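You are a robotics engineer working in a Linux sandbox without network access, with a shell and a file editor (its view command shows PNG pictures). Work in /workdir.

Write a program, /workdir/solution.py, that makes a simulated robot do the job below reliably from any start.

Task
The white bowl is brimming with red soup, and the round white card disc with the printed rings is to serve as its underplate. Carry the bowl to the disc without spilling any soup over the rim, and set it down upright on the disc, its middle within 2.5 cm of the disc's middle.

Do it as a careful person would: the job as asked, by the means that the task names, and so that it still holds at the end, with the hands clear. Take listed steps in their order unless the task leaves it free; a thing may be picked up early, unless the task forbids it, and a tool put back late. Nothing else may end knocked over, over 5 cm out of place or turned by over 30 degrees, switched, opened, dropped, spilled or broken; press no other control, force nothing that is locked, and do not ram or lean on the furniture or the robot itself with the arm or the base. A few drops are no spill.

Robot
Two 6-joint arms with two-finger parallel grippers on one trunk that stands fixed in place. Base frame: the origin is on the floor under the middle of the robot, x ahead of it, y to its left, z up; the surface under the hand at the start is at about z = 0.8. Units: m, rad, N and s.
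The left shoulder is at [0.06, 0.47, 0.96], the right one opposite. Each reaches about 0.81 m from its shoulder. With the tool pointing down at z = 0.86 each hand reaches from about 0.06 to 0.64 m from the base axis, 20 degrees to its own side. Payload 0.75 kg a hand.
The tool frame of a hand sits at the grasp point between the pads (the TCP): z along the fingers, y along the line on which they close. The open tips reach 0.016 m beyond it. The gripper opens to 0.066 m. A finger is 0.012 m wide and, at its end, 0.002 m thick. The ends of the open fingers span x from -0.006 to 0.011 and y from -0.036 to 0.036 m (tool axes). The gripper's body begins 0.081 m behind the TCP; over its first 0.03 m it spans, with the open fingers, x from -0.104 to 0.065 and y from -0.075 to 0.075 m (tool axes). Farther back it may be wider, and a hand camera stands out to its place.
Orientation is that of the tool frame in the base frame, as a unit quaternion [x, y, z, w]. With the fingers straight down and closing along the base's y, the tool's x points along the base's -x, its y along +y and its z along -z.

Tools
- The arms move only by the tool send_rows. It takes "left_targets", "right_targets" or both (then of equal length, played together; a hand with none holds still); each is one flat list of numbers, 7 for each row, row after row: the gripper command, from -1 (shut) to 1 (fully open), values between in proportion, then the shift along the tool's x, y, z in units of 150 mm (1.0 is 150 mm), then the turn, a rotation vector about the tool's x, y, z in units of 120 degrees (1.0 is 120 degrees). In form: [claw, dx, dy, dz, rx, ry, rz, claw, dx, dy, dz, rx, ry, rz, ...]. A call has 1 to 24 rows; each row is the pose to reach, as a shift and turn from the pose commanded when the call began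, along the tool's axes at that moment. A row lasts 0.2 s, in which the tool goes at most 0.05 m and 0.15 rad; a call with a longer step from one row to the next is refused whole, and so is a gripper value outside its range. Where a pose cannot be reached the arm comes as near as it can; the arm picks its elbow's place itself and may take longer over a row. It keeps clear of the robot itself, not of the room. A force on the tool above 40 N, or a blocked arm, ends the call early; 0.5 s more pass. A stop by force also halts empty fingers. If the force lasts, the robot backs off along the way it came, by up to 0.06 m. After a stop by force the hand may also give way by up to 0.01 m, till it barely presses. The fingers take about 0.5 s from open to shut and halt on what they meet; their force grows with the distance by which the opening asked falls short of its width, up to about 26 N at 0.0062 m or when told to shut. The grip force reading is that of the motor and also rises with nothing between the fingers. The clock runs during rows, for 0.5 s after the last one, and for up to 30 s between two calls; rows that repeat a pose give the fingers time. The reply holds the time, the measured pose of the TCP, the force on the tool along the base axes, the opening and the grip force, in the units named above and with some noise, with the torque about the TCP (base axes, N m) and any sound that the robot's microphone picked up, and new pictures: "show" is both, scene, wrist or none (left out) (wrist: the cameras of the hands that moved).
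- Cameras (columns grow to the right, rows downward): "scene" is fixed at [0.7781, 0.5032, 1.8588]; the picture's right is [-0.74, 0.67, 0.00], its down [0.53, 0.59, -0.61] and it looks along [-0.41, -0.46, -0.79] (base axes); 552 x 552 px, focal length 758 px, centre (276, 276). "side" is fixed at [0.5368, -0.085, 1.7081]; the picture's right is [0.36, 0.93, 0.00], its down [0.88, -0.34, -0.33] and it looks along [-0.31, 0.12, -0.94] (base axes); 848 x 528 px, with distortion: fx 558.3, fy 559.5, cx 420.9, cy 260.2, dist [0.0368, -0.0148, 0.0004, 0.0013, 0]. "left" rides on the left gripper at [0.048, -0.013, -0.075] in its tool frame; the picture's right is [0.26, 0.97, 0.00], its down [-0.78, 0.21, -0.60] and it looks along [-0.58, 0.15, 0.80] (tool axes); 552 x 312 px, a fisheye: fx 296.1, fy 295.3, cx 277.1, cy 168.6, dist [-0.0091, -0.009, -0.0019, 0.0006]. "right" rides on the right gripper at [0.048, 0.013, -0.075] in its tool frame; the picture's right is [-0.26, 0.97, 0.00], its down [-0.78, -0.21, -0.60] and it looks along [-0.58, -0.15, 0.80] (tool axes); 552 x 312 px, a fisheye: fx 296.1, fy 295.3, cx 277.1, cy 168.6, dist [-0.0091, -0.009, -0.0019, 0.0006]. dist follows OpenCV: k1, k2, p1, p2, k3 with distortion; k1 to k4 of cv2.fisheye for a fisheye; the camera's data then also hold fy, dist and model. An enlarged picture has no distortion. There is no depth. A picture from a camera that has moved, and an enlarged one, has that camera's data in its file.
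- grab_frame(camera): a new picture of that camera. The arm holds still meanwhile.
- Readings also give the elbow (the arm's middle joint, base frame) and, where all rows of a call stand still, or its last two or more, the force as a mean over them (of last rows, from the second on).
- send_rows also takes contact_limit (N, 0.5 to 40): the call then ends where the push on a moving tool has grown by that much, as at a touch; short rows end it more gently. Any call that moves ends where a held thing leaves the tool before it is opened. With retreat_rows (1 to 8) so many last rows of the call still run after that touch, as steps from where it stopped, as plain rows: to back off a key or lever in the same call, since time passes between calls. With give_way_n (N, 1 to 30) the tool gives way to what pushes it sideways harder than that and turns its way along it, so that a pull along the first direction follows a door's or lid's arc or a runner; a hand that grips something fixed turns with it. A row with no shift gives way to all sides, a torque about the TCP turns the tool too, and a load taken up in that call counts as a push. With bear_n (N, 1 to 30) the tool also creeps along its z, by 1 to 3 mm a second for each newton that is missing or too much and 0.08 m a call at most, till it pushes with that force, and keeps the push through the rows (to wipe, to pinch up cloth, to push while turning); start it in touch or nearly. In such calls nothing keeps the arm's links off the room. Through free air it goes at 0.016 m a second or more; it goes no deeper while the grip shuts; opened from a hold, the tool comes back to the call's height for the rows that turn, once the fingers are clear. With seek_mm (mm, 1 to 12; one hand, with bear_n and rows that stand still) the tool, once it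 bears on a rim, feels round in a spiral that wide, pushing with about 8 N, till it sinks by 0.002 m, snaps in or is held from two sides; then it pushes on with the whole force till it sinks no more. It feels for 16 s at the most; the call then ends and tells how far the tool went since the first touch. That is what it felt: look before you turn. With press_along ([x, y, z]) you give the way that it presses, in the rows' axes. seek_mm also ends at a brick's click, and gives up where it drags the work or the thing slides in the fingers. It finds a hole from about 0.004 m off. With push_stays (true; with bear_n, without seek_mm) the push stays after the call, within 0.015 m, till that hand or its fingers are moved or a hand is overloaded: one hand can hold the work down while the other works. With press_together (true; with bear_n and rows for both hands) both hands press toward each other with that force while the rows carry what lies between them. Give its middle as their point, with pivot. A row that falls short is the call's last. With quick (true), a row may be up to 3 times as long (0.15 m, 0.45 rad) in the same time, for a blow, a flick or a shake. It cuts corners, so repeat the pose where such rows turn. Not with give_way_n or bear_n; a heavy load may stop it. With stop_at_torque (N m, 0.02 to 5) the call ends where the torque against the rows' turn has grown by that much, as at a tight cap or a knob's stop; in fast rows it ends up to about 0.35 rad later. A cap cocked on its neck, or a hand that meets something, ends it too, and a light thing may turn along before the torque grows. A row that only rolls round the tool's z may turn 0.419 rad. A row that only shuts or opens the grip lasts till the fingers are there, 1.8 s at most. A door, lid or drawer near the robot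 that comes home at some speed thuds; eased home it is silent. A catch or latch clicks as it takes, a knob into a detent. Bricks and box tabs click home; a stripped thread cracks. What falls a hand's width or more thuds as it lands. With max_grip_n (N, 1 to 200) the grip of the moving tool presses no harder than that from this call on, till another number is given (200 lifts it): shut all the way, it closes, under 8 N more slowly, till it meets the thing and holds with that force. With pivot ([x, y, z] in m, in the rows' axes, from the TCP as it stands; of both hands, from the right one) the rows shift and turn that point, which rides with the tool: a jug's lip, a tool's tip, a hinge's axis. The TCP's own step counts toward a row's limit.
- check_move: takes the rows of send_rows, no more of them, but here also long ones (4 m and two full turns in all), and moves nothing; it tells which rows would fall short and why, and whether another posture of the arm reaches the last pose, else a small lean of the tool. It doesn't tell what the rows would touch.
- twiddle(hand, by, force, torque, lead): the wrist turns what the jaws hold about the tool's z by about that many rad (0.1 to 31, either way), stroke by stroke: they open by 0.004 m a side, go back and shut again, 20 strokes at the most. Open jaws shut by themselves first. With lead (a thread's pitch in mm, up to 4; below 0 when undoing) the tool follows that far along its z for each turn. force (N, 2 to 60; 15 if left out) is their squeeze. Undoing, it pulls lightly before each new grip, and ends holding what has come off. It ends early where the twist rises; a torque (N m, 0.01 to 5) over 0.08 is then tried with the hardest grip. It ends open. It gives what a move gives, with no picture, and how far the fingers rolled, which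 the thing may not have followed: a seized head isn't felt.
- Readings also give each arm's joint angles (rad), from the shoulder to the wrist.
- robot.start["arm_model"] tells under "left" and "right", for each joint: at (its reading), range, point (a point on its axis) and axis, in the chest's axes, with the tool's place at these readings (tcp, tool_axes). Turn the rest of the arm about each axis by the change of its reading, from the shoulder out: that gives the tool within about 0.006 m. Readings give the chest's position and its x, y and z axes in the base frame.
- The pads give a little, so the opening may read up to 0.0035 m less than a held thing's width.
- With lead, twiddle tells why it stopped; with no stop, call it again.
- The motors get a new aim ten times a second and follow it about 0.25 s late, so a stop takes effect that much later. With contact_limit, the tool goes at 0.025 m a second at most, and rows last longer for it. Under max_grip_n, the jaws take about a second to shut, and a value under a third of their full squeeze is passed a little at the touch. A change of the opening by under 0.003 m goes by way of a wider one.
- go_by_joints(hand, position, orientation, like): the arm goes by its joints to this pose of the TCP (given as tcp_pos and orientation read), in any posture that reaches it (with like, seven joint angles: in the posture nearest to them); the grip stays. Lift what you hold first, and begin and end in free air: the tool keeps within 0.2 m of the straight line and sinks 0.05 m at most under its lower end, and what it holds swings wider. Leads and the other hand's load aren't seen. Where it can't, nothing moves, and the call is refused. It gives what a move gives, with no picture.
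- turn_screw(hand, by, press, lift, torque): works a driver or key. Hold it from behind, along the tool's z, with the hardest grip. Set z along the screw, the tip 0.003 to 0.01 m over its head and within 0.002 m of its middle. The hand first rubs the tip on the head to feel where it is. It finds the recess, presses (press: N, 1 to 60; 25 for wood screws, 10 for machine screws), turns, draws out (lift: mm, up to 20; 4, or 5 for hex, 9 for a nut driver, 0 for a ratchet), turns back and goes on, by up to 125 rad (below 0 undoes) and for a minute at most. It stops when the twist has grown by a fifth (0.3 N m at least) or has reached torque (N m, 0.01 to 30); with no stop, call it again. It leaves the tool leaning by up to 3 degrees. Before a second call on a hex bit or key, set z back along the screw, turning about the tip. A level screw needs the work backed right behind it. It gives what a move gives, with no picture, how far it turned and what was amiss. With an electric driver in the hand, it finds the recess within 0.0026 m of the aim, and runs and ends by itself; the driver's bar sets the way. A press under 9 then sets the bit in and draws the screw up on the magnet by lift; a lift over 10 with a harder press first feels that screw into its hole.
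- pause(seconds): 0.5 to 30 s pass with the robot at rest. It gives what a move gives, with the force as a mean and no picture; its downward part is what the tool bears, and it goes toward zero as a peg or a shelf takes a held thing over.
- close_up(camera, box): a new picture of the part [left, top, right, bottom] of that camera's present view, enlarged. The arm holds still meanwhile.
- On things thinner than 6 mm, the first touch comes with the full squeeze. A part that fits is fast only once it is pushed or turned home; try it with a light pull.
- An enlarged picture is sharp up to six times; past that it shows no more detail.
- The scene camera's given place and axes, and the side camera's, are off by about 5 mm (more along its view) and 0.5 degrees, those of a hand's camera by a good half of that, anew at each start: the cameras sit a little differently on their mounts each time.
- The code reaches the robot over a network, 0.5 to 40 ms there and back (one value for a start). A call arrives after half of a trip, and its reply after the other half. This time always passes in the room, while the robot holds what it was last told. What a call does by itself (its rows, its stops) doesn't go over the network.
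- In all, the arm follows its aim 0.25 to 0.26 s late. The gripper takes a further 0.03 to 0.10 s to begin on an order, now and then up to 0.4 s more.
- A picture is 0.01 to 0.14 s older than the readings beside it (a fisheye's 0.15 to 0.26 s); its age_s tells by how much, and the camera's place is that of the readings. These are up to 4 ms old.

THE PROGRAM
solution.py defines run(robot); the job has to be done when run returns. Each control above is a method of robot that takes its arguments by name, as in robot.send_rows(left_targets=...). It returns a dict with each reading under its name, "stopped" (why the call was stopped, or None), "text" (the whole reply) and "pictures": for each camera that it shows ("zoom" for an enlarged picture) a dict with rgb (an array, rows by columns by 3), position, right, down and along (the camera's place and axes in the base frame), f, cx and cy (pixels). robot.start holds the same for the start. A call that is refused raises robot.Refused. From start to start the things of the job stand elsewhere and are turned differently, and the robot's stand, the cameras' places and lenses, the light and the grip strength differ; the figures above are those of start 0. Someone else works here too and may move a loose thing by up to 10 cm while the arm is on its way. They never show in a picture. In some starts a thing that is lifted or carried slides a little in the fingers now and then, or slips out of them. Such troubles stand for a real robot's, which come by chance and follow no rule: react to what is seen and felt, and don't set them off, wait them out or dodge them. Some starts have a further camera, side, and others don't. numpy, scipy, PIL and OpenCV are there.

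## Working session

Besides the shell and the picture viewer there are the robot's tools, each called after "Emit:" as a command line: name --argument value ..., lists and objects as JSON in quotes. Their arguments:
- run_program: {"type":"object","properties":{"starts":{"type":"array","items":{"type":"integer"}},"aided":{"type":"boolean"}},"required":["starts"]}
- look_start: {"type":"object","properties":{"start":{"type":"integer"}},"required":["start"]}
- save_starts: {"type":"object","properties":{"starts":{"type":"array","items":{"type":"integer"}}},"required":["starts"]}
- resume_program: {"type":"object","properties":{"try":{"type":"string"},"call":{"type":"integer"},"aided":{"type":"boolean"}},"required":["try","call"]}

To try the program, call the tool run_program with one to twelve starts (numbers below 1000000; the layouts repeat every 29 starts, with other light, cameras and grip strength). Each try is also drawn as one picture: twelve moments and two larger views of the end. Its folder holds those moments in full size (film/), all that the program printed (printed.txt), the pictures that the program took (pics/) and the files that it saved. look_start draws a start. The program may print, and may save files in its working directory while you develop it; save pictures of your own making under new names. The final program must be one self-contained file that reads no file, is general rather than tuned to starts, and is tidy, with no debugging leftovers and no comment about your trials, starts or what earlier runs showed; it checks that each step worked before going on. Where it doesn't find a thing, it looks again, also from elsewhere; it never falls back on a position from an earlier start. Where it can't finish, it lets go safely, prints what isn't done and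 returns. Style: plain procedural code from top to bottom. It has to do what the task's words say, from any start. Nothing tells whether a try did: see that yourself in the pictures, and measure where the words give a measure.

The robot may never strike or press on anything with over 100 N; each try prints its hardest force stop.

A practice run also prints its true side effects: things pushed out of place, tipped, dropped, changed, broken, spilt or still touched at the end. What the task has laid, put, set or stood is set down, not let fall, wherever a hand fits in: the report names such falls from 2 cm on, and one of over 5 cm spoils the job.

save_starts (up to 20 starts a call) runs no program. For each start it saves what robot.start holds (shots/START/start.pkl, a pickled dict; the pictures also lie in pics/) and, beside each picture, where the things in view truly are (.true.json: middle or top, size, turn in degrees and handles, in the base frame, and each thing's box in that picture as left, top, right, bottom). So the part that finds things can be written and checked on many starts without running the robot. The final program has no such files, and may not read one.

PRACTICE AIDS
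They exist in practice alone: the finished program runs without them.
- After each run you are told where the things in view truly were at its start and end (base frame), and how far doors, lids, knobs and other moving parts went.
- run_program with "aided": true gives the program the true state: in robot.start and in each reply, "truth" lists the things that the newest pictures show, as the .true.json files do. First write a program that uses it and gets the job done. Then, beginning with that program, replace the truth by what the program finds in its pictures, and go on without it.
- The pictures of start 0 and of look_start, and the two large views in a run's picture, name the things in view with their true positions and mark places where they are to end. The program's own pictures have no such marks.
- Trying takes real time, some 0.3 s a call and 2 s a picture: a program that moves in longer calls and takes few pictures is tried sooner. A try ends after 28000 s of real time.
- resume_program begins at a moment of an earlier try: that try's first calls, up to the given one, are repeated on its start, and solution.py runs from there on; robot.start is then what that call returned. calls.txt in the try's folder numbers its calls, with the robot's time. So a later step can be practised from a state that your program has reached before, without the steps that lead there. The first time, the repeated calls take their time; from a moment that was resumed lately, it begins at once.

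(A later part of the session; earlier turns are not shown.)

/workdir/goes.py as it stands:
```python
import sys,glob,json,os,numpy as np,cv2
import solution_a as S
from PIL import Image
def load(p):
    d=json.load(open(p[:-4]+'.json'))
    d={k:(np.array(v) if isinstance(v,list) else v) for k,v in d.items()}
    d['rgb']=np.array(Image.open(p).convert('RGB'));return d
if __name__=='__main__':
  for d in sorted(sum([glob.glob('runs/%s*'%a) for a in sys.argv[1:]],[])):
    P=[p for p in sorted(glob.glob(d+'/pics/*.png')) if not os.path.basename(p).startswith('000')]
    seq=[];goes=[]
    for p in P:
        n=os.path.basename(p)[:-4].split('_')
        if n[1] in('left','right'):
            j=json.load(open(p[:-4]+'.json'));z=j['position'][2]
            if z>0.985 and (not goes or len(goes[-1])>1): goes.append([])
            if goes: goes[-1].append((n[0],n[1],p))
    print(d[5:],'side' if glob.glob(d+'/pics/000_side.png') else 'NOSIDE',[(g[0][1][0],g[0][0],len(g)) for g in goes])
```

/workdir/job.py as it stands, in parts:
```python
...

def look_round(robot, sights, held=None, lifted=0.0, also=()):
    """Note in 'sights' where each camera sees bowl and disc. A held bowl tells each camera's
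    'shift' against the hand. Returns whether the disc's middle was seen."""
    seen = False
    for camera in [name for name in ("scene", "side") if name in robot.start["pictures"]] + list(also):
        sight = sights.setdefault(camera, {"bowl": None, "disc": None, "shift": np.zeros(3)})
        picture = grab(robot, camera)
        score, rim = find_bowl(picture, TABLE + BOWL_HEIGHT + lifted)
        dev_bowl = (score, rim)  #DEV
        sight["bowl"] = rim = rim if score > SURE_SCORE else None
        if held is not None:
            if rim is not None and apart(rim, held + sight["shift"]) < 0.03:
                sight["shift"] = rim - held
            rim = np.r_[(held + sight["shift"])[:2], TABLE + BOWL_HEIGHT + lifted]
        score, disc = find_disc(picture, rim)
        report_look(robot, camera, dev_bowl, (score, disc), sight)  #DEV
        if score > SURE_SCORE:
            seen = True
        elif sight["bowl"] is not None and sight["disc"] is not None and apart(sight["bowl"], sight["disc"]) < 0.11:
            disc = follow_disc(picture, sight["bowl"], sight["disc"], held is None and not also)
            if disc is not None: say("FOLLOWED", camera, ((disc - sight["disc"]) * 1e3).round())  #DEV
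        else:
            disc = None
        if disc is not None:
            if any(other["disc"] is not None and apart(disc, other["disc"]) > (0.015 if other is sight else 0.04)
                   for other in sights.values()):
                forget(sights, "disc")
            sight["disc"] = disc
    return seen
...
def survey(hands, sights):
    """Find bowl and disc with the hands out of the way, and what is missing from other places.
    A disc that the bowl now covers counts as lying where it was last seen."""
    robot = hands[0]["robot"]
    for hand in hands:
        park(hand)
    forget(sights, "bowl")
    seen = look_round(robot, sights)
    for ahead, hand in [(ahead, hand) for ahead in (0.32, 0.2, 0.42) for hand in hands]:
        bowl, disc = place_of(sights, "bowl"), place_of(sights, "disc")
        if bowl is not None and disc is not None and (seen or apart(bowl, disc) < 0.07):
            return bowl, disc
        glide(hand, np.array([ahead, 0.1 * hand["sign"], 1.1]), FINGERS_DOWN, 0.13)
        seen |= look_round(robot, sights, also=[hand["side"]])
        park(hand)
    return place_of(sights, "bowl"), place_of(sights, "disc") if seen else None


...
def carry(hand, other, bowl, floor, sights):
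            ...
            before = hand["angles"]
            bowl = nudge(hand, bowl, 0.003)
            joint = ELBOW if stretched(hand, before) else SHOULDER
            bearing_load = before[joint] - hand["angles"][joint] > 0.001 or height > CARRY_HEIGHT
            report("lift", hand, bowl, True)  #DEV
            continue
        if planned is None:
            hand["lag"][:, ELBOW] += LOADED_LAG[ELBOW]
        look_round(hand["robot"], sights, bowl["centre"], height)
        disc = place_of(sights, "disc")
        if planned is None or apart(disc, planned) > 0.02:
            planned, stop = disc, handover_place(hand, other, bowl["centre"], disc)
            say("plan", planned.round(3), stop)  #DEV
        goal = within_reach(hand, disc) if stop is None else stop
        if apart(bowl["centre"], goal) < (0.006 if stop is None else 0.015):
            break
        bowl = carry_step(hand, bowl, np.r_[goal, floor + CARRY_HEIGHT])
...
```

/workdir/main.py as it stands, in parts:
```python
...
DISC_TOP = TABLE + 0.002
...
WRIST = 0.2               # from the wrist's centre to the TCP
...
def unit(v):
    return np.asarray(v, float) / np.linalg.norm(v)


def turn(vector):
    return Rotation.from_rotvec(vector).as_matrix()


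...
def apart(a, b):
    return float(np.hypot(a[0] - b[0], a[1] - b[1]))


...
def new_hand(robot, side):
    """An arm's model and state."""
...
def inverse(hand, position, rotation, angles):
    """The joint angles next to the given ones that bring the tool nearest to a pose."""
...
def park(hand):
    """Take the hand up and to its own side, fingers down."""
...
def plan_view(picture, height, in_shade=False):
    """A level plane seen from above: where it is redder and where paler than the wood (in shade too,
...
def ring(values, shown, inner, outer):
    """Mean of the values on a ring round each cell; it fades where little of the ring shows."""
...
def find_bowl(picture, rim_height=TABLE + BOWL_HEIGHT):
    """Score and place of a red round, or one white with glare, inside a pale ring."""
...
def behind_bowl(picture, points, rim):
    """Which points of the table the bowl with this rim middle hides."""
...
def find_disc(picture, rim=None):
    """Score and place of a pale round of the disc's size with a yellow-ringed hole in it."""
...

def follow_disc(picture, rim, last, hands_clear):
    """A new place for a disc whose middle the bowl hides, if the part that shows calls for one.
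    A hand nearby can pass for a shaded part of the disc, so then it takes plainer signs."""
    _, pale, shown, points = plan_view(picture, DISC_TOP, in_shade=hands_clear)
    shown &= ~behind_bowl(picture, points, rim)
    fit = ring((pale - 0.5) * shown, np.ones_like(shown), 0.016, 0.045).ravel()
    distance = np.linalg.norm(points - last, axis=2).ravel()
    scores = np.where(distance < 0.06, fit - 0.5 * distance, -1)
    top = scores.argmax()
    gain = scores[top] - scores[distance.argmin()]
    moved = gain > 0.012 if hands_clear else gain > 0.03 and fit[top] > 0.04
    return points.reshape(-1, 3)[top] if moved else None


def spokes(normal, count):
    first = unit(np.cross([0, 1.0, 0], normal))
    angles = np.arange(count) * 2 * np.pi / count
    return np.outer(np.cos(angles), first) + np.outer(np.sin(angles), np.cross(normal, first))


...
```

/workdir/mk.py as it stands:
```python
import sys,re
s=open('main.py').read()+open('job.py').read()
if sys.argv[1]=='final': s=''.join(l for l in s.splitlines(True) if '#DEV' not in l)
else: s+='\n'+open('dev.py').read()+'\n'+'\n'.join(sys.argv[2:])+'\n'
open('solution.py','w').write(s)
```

View /workdir/v/pv.png

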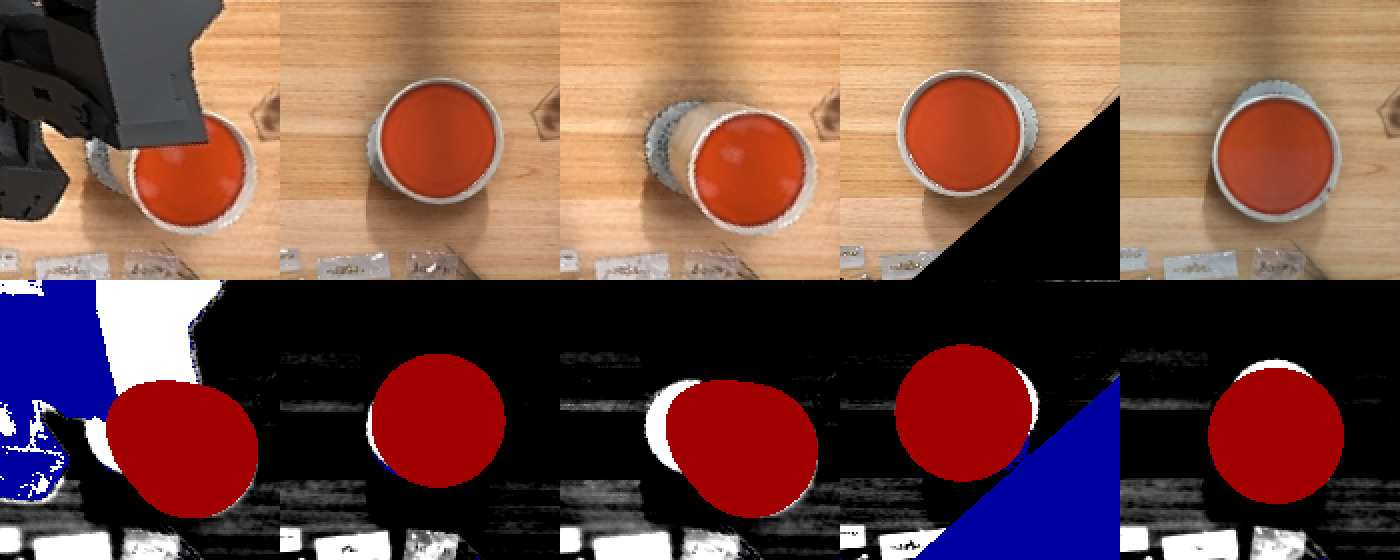

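```bash
cd /workdir && python3 - <<'E'
s=open('main.py').read()
old=s[s.index('def follow_disc('):s.index('def spokes(')]
new='''def follow_disc(picture, rim, last, clear_view):
    """A new place for a disc whose middle the bowl hides, if the part that shows calls for one.
    A grey arm can pass for card in the shade, so faint signs count only in a clear view."""
    for in_shade, within, least_fit, least_gain in [(False, 0.06, 0.04, 0.03)] + [(True, 0.03, -1, 0.012)] * clear_view:
        _, pale, shown, points = plan_view(picture, DISC_TOP, in_shade)
        shown &= ~behind_bowl(picture, points, rim)
        fit = ring((pale - 0.5) * shown, np.ones_like(shown), 0.016, 0.045).ravel()
        distance = np.linalg.norm(points - last, axis=2).ravel()
        scores = np.where(distance < within, fit - 0.5 * distance, -1)
        top = scores.argmax()
        if fit[top] > least_fit and scores[top] > scores[distance.argmin()] + least_gain:
            return points.reshape(-1, 3)[top]
    return None


'''
new='''def follow_disc(picture, rim, last, clear_view):
    """A new place for a disc whose middle the bowl hides, if the part that shows calls for one.
    A grey arm can pass for card in the shade, so faint signs count only in a clear view."""
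    _, pale, shown, points = plan_view(picture, DISC_TOP, in_shade=clear_view)
    shown &= ~behind_bowl(picture, points, rim)
    fit = ring((pale - 0.5) * shown, np.ones_like(shown), 0.016, 0.045).ravel()
    distance = np.linalg.norm(points - last, axis=2).ravel()
    scores = np.where(distance < 0.06, fit - 0.5 * distance, -1)
    top = scores.argmax()
    gain = scores[top] - scores[distance.argmin()]
    plain = gain > 0.03 and fit[top] > 0.04
    faint = gain > 0.012 and distance[top] < 0.035
    return points.reshape(-1, 3)[top] if plain or (faint and clear_view) else None


'''
s=s.replace(old,new)
open('main.py','w').write(s)
j=open('job.py').read()
j=j.replace('''def look_round(robot, sights, held=None, lifted=0.0, also=()):''','''def in_clear_view(hands, eye, place):
    """Whether both arms keep well away from the line of sight to a place."""
    points = []
    for hand in hands:
        wrist = hand["position"] - WRIST * hand["rotation"][:, 2]
        joints = [hand["shoulder"], hand["reply"][hand["side"] + "_elbow"], wrist, hand["position"]]
        points += [np.linspace(a, b, 6) for a, b in zip(joints, joints[1:])]
    return np.linalg.norm(np.cross(np.vstack(points) - eye, unit(place - eye)), axis=1).min() > 0.22


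def look_round(hands, sights, held=None, lifted=0.0, also=()):''')
j=j.replace('''    seen = False
    for camera in [name''','''    robot, seen = hands[0]["robot"], False
    for camera in [name''')
j=j.replace('''            disc = follow_disc(picture, sight["bowl"], sight["disc"], held is None and not also)
''','''            clear = in_clear_view(hands, picture["position"], sight["disc"])
            disc = follow_disc(picture, sight["bowl"], sight["disc"], clear)
''')
j=j.replace('''    robot = hands[0]["robot"]
    for hand in hands:
        park(hand)''','''    for hand in hands:
        park(hand)''')
j=j.replace('seen = look_round(robot, sights)','seen = look_round(hands, sights)')
j=j.replace('seen |= look_round(robot, sights, also','seen |= look_round(hands, sights, also')
j=j.replace('look_round(hand["robot"], sights, bowl["centre"], height)','look_round([hand, other], sights, bowl["centre"], height)')
open('job.py','w').write(j)
E
python3 mk.py final && cp solution.py final_d.py && diff final_c.py final_d.py; grep -n "look_round" dev.py emu.py; cat fol3.py | head -30; ls shots | head -3; ls shots/0
```

```text
358c358
< def follow_disc(picture, rim, last, hands_clear):
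---
> def follow_disc(picture, rim, last, clear_view):
360,361c360,361
<     A hand nearby can pass for a shaded part of the disc, so then it takes plainer signs."""
<     _, pale, shown, points = plan_view(picture, DISC_TOP, in_shade=hands_clear)
---
>     A grey arm can pass for card in the shade, so faint signs count only in a clear view."""
>     _, pale, shown, points = plan_view(picture, DISC_TOP, in_shade=clear_view)
368,369c368,370
<     moved = gain > 0.012 if hands_clear else gain > 0.03 and fit[top] > 0.04
<     return points.reshape(-1, 3)[top] if moved else None
---
>     plain = gain > 0.03 and fit[top] > 0.04
>     faint = gain > 0.012 and distance[top] < 0.035
>     return points.reshape(-1, 3)[top] if plain or (faint and clear_view) else None
455c456,466
< def look_round(robot, sights, held=None, lifted=0.0, also=()):
---
> def in_clear_view(hands, eye, place):
>     """Whether both arms keep well away from the line of sight to a place."""
>     points = []
>     for hand in hands:
>         wrist = hand["position"] - WRIST * hand["rotation"][:, 2]
>         joints = [hand["shoulder"], hand["reply"][hand["side"] + "_elbow"], wrist, hand["position"]]
>         points += [np.linspace(a, b, 6) for a, b in zip(joints, joints[1:])]
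>     return np.linalg.norm(np.cross(np.vstack(points) - eye, unit(place - eye)), axis=1).min() > 0.22
> 
> 
> def look_round(hands, sights, held=None, lifted=0.0, also=()):
458c469
<     seen = False
---
>     robot, seen = hands[0]["robot"], False
472c483,484
<             disc = follow_disc(picture, sight["bowl"], sight["disc"], held is None and not also)
---
>             clear = in_clear_view(hands, picture["position"], sight["disc"])
>             disc = follow_disc(picture, sight["bowl"], sight["disc"], clear)
498d509
<     robot = hands[0]["robot"]
502c513
<     seen = look_round(robot, sights)
---
>     seen = look_round(hands, sights)
508c519
<         seen |= look_round(robot, sights, also=[hand["side"]])
---
>         seen |= look_round(hands, sights, also=[hand["side"]])
693c704
<         look_round(hand["robot"], sights, bowl["centre"], height)
---
>         look_round([hand, other], sights, bowl["centre"], height)
import sys,glob,os,numpy as np,final_b as S,pickle
from goes import load
# cache: plan views near the bowl wherever the disc's middle is hidden
D=[]
for d in sorted(glob.glob('runs/03[125678]_*')+glob.glob('runs/041_*')):
    for cam in('scene','side'):
        last=None;ps=sorted(glob.glob(d+'/pics/*_%s.png'%cam))[1:]
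        for p in ps:
            P=load(p);final=p==ps[-1]
            sb,rim=S.find_bowl(P,0.851 if final else 0.857);rim=rim if sb>0.36 else None
            sd,disc=S.find_disc(P,rim)
            if sd>0.36: last=disc;continue
            if rim is None or last is None or S.apart(rim,last)>0.11: continue
            D.append((d[5:],cam,p,final,rim,last))
pickle.dump(D,open('fol3.pkl','wb'));print(len(D),sum(x[3] for x in D))
0
1
10
pics
start.pkl
```

```bash
cd /workdir && nproc && cat > fol9.py <<'E'
import glob,os,numpy as np,final_d as S,pickle,types
from goes import load
from multiprocessing import Pool
st=pickle.load(open('shots/0/start.pkl','rb'));R=types.SimpleNamespace(start=st)
H=[S.new_hand(R,s) for s in('left','right')]
for h in H:
    h['position']=np.array([0.33,0.42*h['sign'],1.1]);h['rotation']=S.FINGERS_DOWN
    a=S.inverse(h,h['position'],S.FINGERS_DOWN,h['angles'])
    mv,sh=np.eye(3),np.zeros(3)
    for ax,pt,ch in list(zip(h['axes'],h['points'],a-h['home'][0]))[:2]:
        J=S.turn(ax*ch);sh=sh+mv@(pt-J@pt);mv=mv@J
    h['reply']={h['side']+'_elbow':list(mv@h['points'][2]+sh)}
def gap(eye,place):
    P=[]
    for h in H:
        w=h['position']-S.WRIST*h['rotation'][:,2];J=[h['shoulder'],h['reply'][h['side']+'_elbow'],w,h['position']]
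        P+=[np.linspace(a,b,6) for a,b in zip(J,J[1:])]
    return np.linalg.norm(np.cross(np.vstack(P)-eye,S.unit(place-eye)),axis=1).min()
def one(d):
    o=[]
    for cam in('scene','side'):
        ps=sorted(glob.glob(d+'/pics/*_%s.png'%cam))[1:];last=None
        if not ps: continue
        for p in ps[-2::-1]:
            P=load(p);sb,rim=S.find_bowl(P,0.857);sd,disc=S.find_disc(P,rim if sb>0.36 else None)
            if sd>0.36: last=disc;break
        p=ps[-1] if '249' not in d else d+'/pics/'+('183_scene.png' if cam=='scene' else '184_side.png')
        P=load(p);sb,rim=S.find_bowl(P)
        if last is None or sb<0.36 or S.apart(rim,last)>0.11: continue
        c=S.in_clear_view(H,P['position'],last)
        r=[S.follow_disc(P,rim,last,k) for k in(c,True)]
        o.append((d[5:],cam,gap(P['position'],last),c,*[(0,S.apart(last,rim)*1e3) if x is None else (S.apart(x,last)*1e3,S.apart(x,rim)*1e3) for x in r]))
    return o
if __name__=='__main__':
    print([np.round(h['reply'][h['side']+'_elbow'],3) for h in H])
    D=sorted(glob.glob('runs/03[125678]_*')+glob.glob('runs/04[1234]_*'))
    A=sum(Pool(4).map(one,D),[]);pickle.dump(A,open('fol9.pkl','wb'))
    print(len(A),'clear',sum(a[3] for a in A))
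    print('not clear:');[print('  %s %s gap %.2f'%a[:3],np.round(a[4]),np.round(a[5])) for a in sorted(A,key=lambda a:a[2]) if a[2]<0.27]
    print('largest moves');[print('  %s %s gap %.2f'%a[:3],np.round(a[4])) for a in sorted(A,key=lambda a:-a[4][0])[:8]]
    print('largest misses');[print('  %s %s gap %.2f'%a[:3],np.round(a[4])) for a in sorted(A,key=lambda a:-a[4][1])[:8]]
E
time OMP_NUM_THREADS=1 python3 fol9.py
```

```text
2
[array([0.037, 0.474, 1.265]), array([ 0.037, -0.474,  1.265])]
186 clear 170
not clear:
  044_start249 scene gap 0.02 [0. 7.] [59. 56.]
  042_start115 scene gap 0.04 [0. 3.] [0. 3.]
  042_start117 scene gap 0.05 [0. 2.] [0. 2.]
  044_start220 scene gap 0.05 [0. 9.] [15. 15.]
  043_start123 scene gap 0.06 [0. 1.] [5. 4.]
  042_start110 scene gap 0.10 [0. 2.] [0. 2.]
  032_start76 scene gap 0.10 [0. 4.] [0. 4.]
  042_start111 scene gap 0.12 [5. 5.] [5. 5.]
  044_start278 scene gap 0.12 [0. 7.] [0. 7.]
  035_start92 scene gap 0.13 [0. 3.] [5. 3.]
  035_start87 scene gap 0.13 [0. 3.] [0. 3.]
  035_start90 scene gap 0.14 [0. 7.] [3. 7.]
  043_start129 scene gap 0.17 [0. 4.] [0. 4.]
  035_start85 scene gap 0.19 [0. 2.] [0. 2.]
  032_start77 scene gap 0.20 [0. 5.] [0. 5.]
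  031_start62 scene gap 0.21 [0. 3.] [4. 1.]
  031_start67 scene gap 0.23 [7. 6.] [7. 6.]
  035_start89 side gap 0.23 [0. 1.] [0. 1.]
  031_start60 side gap 0.24 [0. 3.] [0. 3.]
  035_start84 side gap 0.24 [0. 4.] [0. 4.]
  042_start113 scene gap 0.25 [0. 2.] [0. 2.]
  035_start91 side gap 0.25 [0. 1.] [0. 1.]
  041_start133 scene gap 0.25 [ 5. 11.] [ 5. 11.]
  032_start80 scene gap 0.25 [0. 2.] [0. 2.]
  035_start95 scene gap 0.27 [6. 6.] [6. 6.]
largest moves
  036_start104 side gap 0.34 [20. 20.]
  036_start104 scene gap 0.45 [20. 20.]
  036_start103 scene gap 0.51 [ 8. 11.]
  032_start83 scene gap 0.37 [7. 5.]
  042_start119 scene gap 0.40 [7. 7.]
  038_start75 scene gap 0.49 [7. 5.]
  031_start67 scene gap 0.23 [7. 6.]
  031_start65 scene gap 0.36 [6. 5.]
largest misses
  036_start104 side gap 0.34 [20. 20.]
  036_start104 scene gap 0.45 [20. 20.]
  044_start249 side gap 0.43 [ 6. 12.]
  041_start133 scene gap 0.25 [ 5. 11.]
  044_start307 scene gap 0.38 [ 3. 11.]
  041_start104 side gap 0.34 [ 0. 11.]
  036_start103 scene gap 0.51 [ 8. 11.]
  038_start75 side gap 0.45 [ 0. 11.]
real	2m53.849s
user	5m11.335s
sys	0m22.097s
```

```bash
cd /workdir && cat emu.py; echo -----; cat dev.py
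```

```text
# ---- emulation of troubles that have not come up (dev only)
_run, _find_bowl, _find_disc, _straddle, _squeeze, _carry_step = run, find_bowl, find_disc, straddle, squeeze, carry_step
ST = {'bowl': np.zeros(3), 'disc': np.zeros(3), 'steps': 0, 'until': None}
def find_bowl(p, *a):
    s, x = _find_bowl(p, *a); return s, x + ST['bowl']
def find_disc(p, rim=None):
    s, x = _find_disc(p, None if rim is None else rim - ST['bowl']); return s, x + ST['disc']
def straddle(hand, place):
    ST['bowl'] = np.zeros(3)
    if ST['until'] == 0: ST['disc'] = np.zeros(3)
    return _straddle(hand, place)
def carry_step(*a):
    ST['steps'] += 1
    if ST['until'] and ST['steps'] >= ST['until']: ST['disc'] = np.zeros(3)
    return _carry_step(*a)
def run(robot):
    rng = np.random.default_rng(int(abs(robot.start['left_tcp_pos'][0] * 1e4 + robot.start['right_tcp_pos'][1] * 3e4)))
    def off(lo, hi):
        a = rng.uniform(0, 6.283); return rng.uniform(lo, hi) * np.array([np.cos(a), np.sin(a), 0])
    ST['bowl'] = off(.025, .10)
    ST['disc'] = off(.04, .10); ST['disc'][0] = -abs(ST['disc'][0]); ST['until'] = int(rng.integers(0, 3))
    noside = rng.random() < .6
    if noside: robot.start['pictures'].pop('side')
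    print('EMU', ST['bowl'].round(3), ST['disc'].round(3), ST['until'], 'noside', noside)
    _run(robot)
-----
import pickle
ZOOM = False
def say(*a): print(' '.join(' '.join(map(str,a)).split()),file=open('log.txt','a'))
def tru(r,name='bead bowl'): return next((t for t in r.get('truth',[]) if t['name']==name),None)
LAST={}
def grab(robot, camera):
    r=robot.grab_frame(camera=camera);LAST['r']=r
    return r["pictures"][camera]
def report_look(robot,camera,b,d,sight):
    s=['look',camera,'b%.2f'%b[0],(b[1][:2]*1e3).round().astype(int),'d%.2f'%d[0],(d[1][:2]*1e3).round().astype(int),'sh',(sight['shift'][:2]*1e3).round().astype(int)]
    for nm,x in(('bead bowl',b),('braiding disc',d)):
        t=tru(LAST['r'],nm)
        if t: s+=['e'+nm[1],((x[1]-t['centre'])[:2]*1e3).round().astype(int)]
    say(*s)
def report(tag, hand, bowl, zoom=False, look=False):
    r=hand['reply'];R=hand['rotation'];n=hand['side']
    if look and 'truth' in hand['robot'].start: grab(hand['robot'],n)
    t=tru(LAST.get('r',{}))
    s=['%-5s'%tag,n[0],'t%.0f'%r['clock'],'z%.1f'%(hand['position'][2]*1e3),'el%.0f'%np.degrees(hand['angles'][2]),'lag',np.degrees(hand['command']-hand['angles']).round(1)[[1,2,4]],'F%.0f'%(np.linalg.norm(r[n+'_contact_force'])),'op%.1f/%.0f'%(r[n+'_opening']*1e3,r[n+'_finger_force'])]
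    if bowl: s+=['| n',bowl['soup_points'],bowl['rim_points'],'tilt',np.degrees(R.T@(bowl['normal']-bowl['up'])).round(1)[:2],'c',(R.T@(bowl['centre']-hand['position'])*1e3).round(1),np.degrees(R.T@bowl['normal']).round(1)[:2],'at',(bowl['centre']*1e3).round().astype(int)]
    if t: s+=['|',np.round(np.array(t['centre'])*1e3).astype(int),t['tilt'],t['yaw']]
    say(*s)
    pickle.dump((tag,{k:v for k,v in r.items() if k not in('text','pictures','truth')},bowl and dict(bowl),{k:(v.copy() if isinstance(v,np.ndarray) else v) for k,v in hand.items() if k not in('robot','reply')},t),open('log.pkl','ab'))

def log_sweep(hand,begin,goal,ways,lag,j0,done):
    r=hand['reply'];n=hand['side']
    pickle.dump(dict(side=n,loaded=hand['loaded'],t=r['clock'],begin=begin,goal=goal,ways=ways,lag=lag,j0=j0,j1=np.array(r[n+'_joint angles']),end=hand['angles'],command=hand['command'],F=np.array(r[n+'_contact_force']),done=done,z=hand['position'][2]),open('sweeps.pkl','ab'))
```

```bash
cd /workdir && python3 mk.py dev '_run = run' 'def run(robot):' '    robot.start["pictures"].pop("side")' '    _run(robot)' && tail -5 solution.py
```

```text
_run = run
def run(robot):
    robot.start["pictures"].pop("side")
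    _run(robot)
```

Emit:
run_program --starts '[249,220,115,117]'

```text
start 249: the program ran to its end; ended at 250 s after 190 calls; force stops 0; side effects: none; picture: runs/045_start249/film.png
truly, at the start (base frame, m): bead bowl middle [0.518, -0.089, 0.826], turned -76.0 degrees; braiding disc middle [0.629, 0.045, 0.801], turned -89.0 degrees; chasing hammer middle [0.323, -0.747, 0.812], turned 88.0 degrees; order card middle [0.435, -0.685, 0.8], turned -87.0 degrees; ink pad middle [0.44, -0.835, 0.808], turned 0.0 degrees; kitchen scale tare button middle [0.554, -0.855, 0.819], slid to -0.0 (shut 0.0, open 0.002); gift box lid middle [0.595, 0.305, 0.824], turned -86.0 degrees; rubber stamp middle [0.59, -0.63, 0.839], turned -10.0 degrees; gift box middle [0.595, 0.305, 0.815], turned -86.0 degrees; kitchen scale middle [0.64, -0.8, 0.809], turned -90.0 degrees; steel bench block middle [0.595, -0.52, 0.81], turned -85.0 degrees; dip dish middle [0.705, 0.25, 0.815], turned -90.0 degrees; spray bottle trigger middle [0.392, 0.575, 1.025], turned to -0.0 degrees (shut 0.0, open 20.0); spray bottle middle [0.355, 0.575, 0.935], turned 180.0 degrees
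truly, at the end (base frame, m): bead bowl middle [0.628, 0.045, 0.827], turned -45.0 degrees; braiding disc middle [0.634, 0.042, 0.801], turned -89.0 degrees; spray bottle middle [0.355, 0.575, 0.935], turned 180.0 degrees; sponge middle [0.465, 0.575, 0.816]; measuring jug middle [0.385, 0.72, 0.872], turned 110.0 degrees; gift box lid middle [0.595, 0.305, 0.824], turned -86.0 degrees; silver bangle middle [0.595, 0.48, 0.804], turned -90.0 degrees; chasing hammer middle [0.323, -0.747, 0.812], turned 88.0 degrees; gift box middle [0.595, 0.305, 0.815], turned -86.0 degrees; steel bench block middle [0.595, -0.52, 0.81], turned -85.0 degrees; order card middle [0.435, -0.685, 0.8], turned -87.0 degrees; rubber stamp middle [0.59, -0.63, 0.839], turned -10.0 degrees; resin pendant middle [0.663, 0.423, 0.803], turned -30.0 degrees
truly, parts that move: kitchen scale tare button slides from 0 (shut) to 2 (open) mm: -0 at the start, -0 to -0 on the way, -0 at the end; spray bottle trigger turns from 0 (shut) to 20 (open) degrees: -0 at the start, -0 to -0 on the way, -0 at the end; eye pin bag zip turns from 0 (shut) to 80 (open) degrees: -0 at the start, -0 to -0 on the way, -0 at the end; dark bracelet last link turns from 0 (shut) to 100 (open) degrees: -0 at the start, -0 to -0 on the way, -0 at the end; earring hook turns from 0 (shut) to 80 (open) degrees: 0 at the start, 0 to 0 on the way, 0 at the end; dark bracelet tenth link turns from 0 (shut) to 100 (open) degrees: -0 at the start, -0 to -0 on the way, -0 at the end; tweezer leg turns from 0 (shut) to 8 (open) degrees: -0 at the start, -0 to -0 on the way, -0 at the end; head pin bag zip turns from 0 (shut) to 80 (open) degrees: -0 at the start, -0 to -0 on the way, -0 at the end
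The bowl stands on the disc, about 3 mm from its middle.

start 220: the program ran to its end; ended at 239 s after 176 calls; force stops 0; side effects: none; picture: runs/045_start220/film.png
truly, at the start (base frame, m): bead bowl middle [0.518, -0.089, 0.826], turned -76.0 degrees; braiding disc middle [0.629, 0.045, 0.801], turned -89.0 degrees; gift box lid middle [0.595, 0.305, 0.824], turned -86.0 degrees; gift box middle [0.595, 0.305, 0.815], turned -86.0 degrees; spray bottle trigger middle [0.392, 0.575, 1.025], turned to -0.0 degrees (shut 0.0, open 20.0)
truly, at the end (base frame, m): bead bowl middle [0.626, 0.053, 0.827], turned -45.0 degrees; braiding disc middle [0.631, 0.044, 0.801], turned -88.0 degrees; spray bottle trigger middle [0.392, 0.575, 1.025], turned to -0.0 degrees (shut 0.0, open 20.0); spray bottle middle [0.355, 0.575, 0.935], turned 180.0 degrees; sponge middle [0.465, 0.575, 0.816]; measuring jug middle [0.385, 0.72, 0.872], turned 110.0 degrees; chasing hammer middle [0.323, -0.747, 0.812], turned 88.0 degrees; gift box lid middle [0.595, 0.305, 0.824], turned -86.0 degrees; silver bangle middle [0.595, 0.48, 0.804], turned -90.0 degrees; steel bench block middle [0.595, -0.52, 0.81], turned -85.0 degrees; gift box middle [0.595, 0.305, 0.815], turned -86.0 degrees; order card middle [0.435, -0.685, 0.8], turned -87.0 degrees; resin pendant middle [0.663, 0.423, 0.803], turned -30.0 degrees
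truly, parts that move: spray bottle trigger turns from 0 (shut) to 20 (open) degrees: -0 at the start, -0 to -0 on the way, -0 at the end; dark bracelet last link turns from 0 (shut) to 100 (open) degrees: -0 at the start, -0 to -0 on the way, -0 at the end; earring hook turns from 0 (shut) to 80 (open) degrees: 0 at the start, 0 to 0 on the way, 0 at the end; dark bracelet tenth link turns from 0 (shut) to 100 (open) degrees: -0 at the start, -0 to -0 on the way, -0 at the end; dark bracelet ninth link turns from 0 (shut) to 100 (open) degrees: -0 at the start, -0 to -0 on the way, -0 at the end; eye pin bag zip turns from 0 (shut) to 80 (open) degrees: -0 at the start, -0 to -0 on the way, -0 at the end; tweezer leg turns from 0 (shut) to 8 (open) degrees: -0 at the start, -0 to -0 on the way, -0 at the end; dark bracelet fifth link turns from 0 (shut) to 100 (open) degrees: -0 at the start, -0 to -0 on the way, -0 at the end
The bowl stands on the disc, about 7 mm from its middle.

start 115: the program ran to its end; ended at 129 s after 104 calls; force stops 0; side effects: none; picture: runs/045_start115/film.png
truly, at the start (base frame, m): bead bowl middle [0.45, -0.068, 0.826], turned 19.0 degrees; braiding disc middle [0.502, 0.102, 0.801], turned 65.0 degrees; crimp bead packet middle [0.695, -0.096, 0.802], turned -90.0 degrees; gift box lid middle [0.545, 0.305, 0.824], turned -86.0 degrees; crimp tube packet middle [0.703, -0.018, 0.804], turned -90.0 degrees; eye pin bag middle [0.718, -0.158, 0.801], turned -90.0 degrees; drop earring middle [0.72, -0.07, 0.806], turned -90.0 degrees; gift box middle [0.545, 0.305, 0.815], turned -86.0 degrees; toggle bar middle [0.731, -0.101, 0.802], turned -90.0 degrees
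truly, at the end (base frame, m): bead bowl middle [0.503, 0.096, 0.827], turned 37.0 degrees; braiding disc middle [0.505, 0.1, 0.801], turned 65.0 degrees; spray bottle middle [0.305, 0.575, 0.935], turned -180.0 degrees; gift box lid middle [0.545, 0.305, 0.824], turned -86.0 degrees; silver bangle middle [0.545, 0.48, 0.804], turned -90.0 degrees; steel bench block middle [0.545, -0.52, 0.81], turned -85.0 degrees; gift box middle [0.545, 0.305, 0.815], turned -86.0 degrees; chasing hammer middle [0.273, -0.747, 0.812], turned 88.0 degrees; order card middle [0.385, -0.685, 0.8], turned -87.0 degrees; rubber stamp middle [0.54, -0.63, 0.839], turned -10.0 degrees; silver ring middle [0.615, 0.48, 0.803], turned -90.0 degrees; copper blank middle [0.615, -0.525, 0.801], turned -90.0 degrees; copper wire reel middle [0.64, 0.335, 0.81], turned -90.0 degrees
truly, parts that move: spray bottle trigger turns from 0 (shut) to 20 (open) degrees: -0 at the start, -0 to -0 on the way, -0 at the end; tweezer leg turns from 0 (shut) to 8 (open) degrees: -0 at the start, -0 to -0 on the way, -0 at the end; dark bracelet last link turns from 0 (shut) to 100 (open) degrees: -0 at the start, -0 to -0 on the way, -0 at the end; eye pin bag zip turns from 0 (shut) to 80 (open) degrees: -0 at the start, -0 to -0 on the way, -0 at the end; head pin bag zip turns from 0 (shut) to 80 (open) degrees: -0 at the start, -0 to -0 on the way, -0 at the end; amber bracelet first link turns from 0 (shut) to 100 (open) degrees: -0 at the start, -0 to -0 on the way, -0 at the end
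The bowl stands on the disc, about 4 mm from its middle.

start 117: the program ran to its end; ended at 194 s after 160 calls; force stops 0; side effects: none; picture: runs/045_start117/film.png
truly, at the start (base frame, m): bead bowl middle [0.402, -0.252, 0.826], turned -108.0 degrees; braiding disc middle [0.446, 0.139, 0.801], turned 28.0 degrees; crimp bead packet middle [0.695, -0.096, 0.802], turned -90.0 degrees; eye pin bag middle [0.718, -0.158, 0.801], turned -90.0 degrees; gift box lid middle [0.545, 0.305, 0.824], turned -86.0 degrees; steel bench block middle [0.545, -0.52, 0.81], turned -85.0 degrees; gift box middle [0.545, 0.305, 0.815], turned -86.0 degrees; drop earring middle [0.72, -0.07, 0.806], turned -90.0 degrees; crimp tube packet middle [0.703, -0.018, 0.804], turned -90.0 degrees
truly, at the end (base frame, m): bead bowl middle [0.443, 0.137, 0.827], turned -78.0 degrees; braiding disc middle [0.448, 0.138, 0.801], turned 28.0 degrees; spray bottle middle [0.305, 0.575, 0.935], turned -180.0 degrees; sponge middle [0.415, 0.575, 0.816]; gift box lid middle [0.545, 0.305, 0.824], turned -86.0 degrees; silver bangle middle [0.545, 0.48, 0.804], turned -90.0 degrees; measuring jug middle [0.335, 0.72, 0.872], turned 110.0 degrees; gift box middle [0.545, 0.305, 0.815], turned -86.0 degrees; steel bench block middle [0.545, -0.52, 0.81], turned -85.0 degrees; chasing hammer middle [0.273, -0.747, 0.812], turned 88.0 degrees; order card middle [0.385, -0.685, 0.8], turned -87.0 degrees; rubber stamp middle [0.54, -0.63, 0.839], turned -10.0 degrees; silver ring middle [0.615, 0.48, 0.803], turned -90.0 degrees; copper blank middle [0.615, -0.525, 0.801], turned -90.0 degrees; copper wire reel middle [0.64, 0.335, 0.81], turned -90.0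 degrees
truly, parts that move: spray bottle trigger turns from 0 (shut) to 20 (open) degrees: -0 at the start, -0 to -0 on the way, -0 at the end; eye pin bag zip turns from 0 (shut) to 80 (open) degrees: -0 at the start, -0 to -0 on the way, -0 at the end; dark bracelet last link turns from 0 (shut) to 100 (open) degrees: -0 at the start, -0 to -0 on the way, -0 at the end; earring hook turns from 0 (shut) to 80 (open) degrees: 0 at the start, 0 to 0 on the way, 0 at the end; tweezer leg turns from 0 (shut) to 8 (open) degrees: -0 at the start, -0 to -0 on the way, -0 at the end; head pin bag zip turns from 0 (shut) to 80 (open) degrees: -0 at the start, -0 to -0 on the way, -0 at the end; amber bracelet first link turns from 0 (shut) to 100 (open) degrees: -0 at the start, -0 to -0 on the way, -0 at the end
The bowl stands on the disc, about 5 mm from its middle.
```

```bash
cd /workdir && python3 mk.py final && cmp solution.py final_d.py && grep -c "" solution.py && grep -n "DEV\|say(\|report\|open(\|pickle\|truth" solution.py; awk 'length>120' solution.py | wc -l
```

```text
782
0
```

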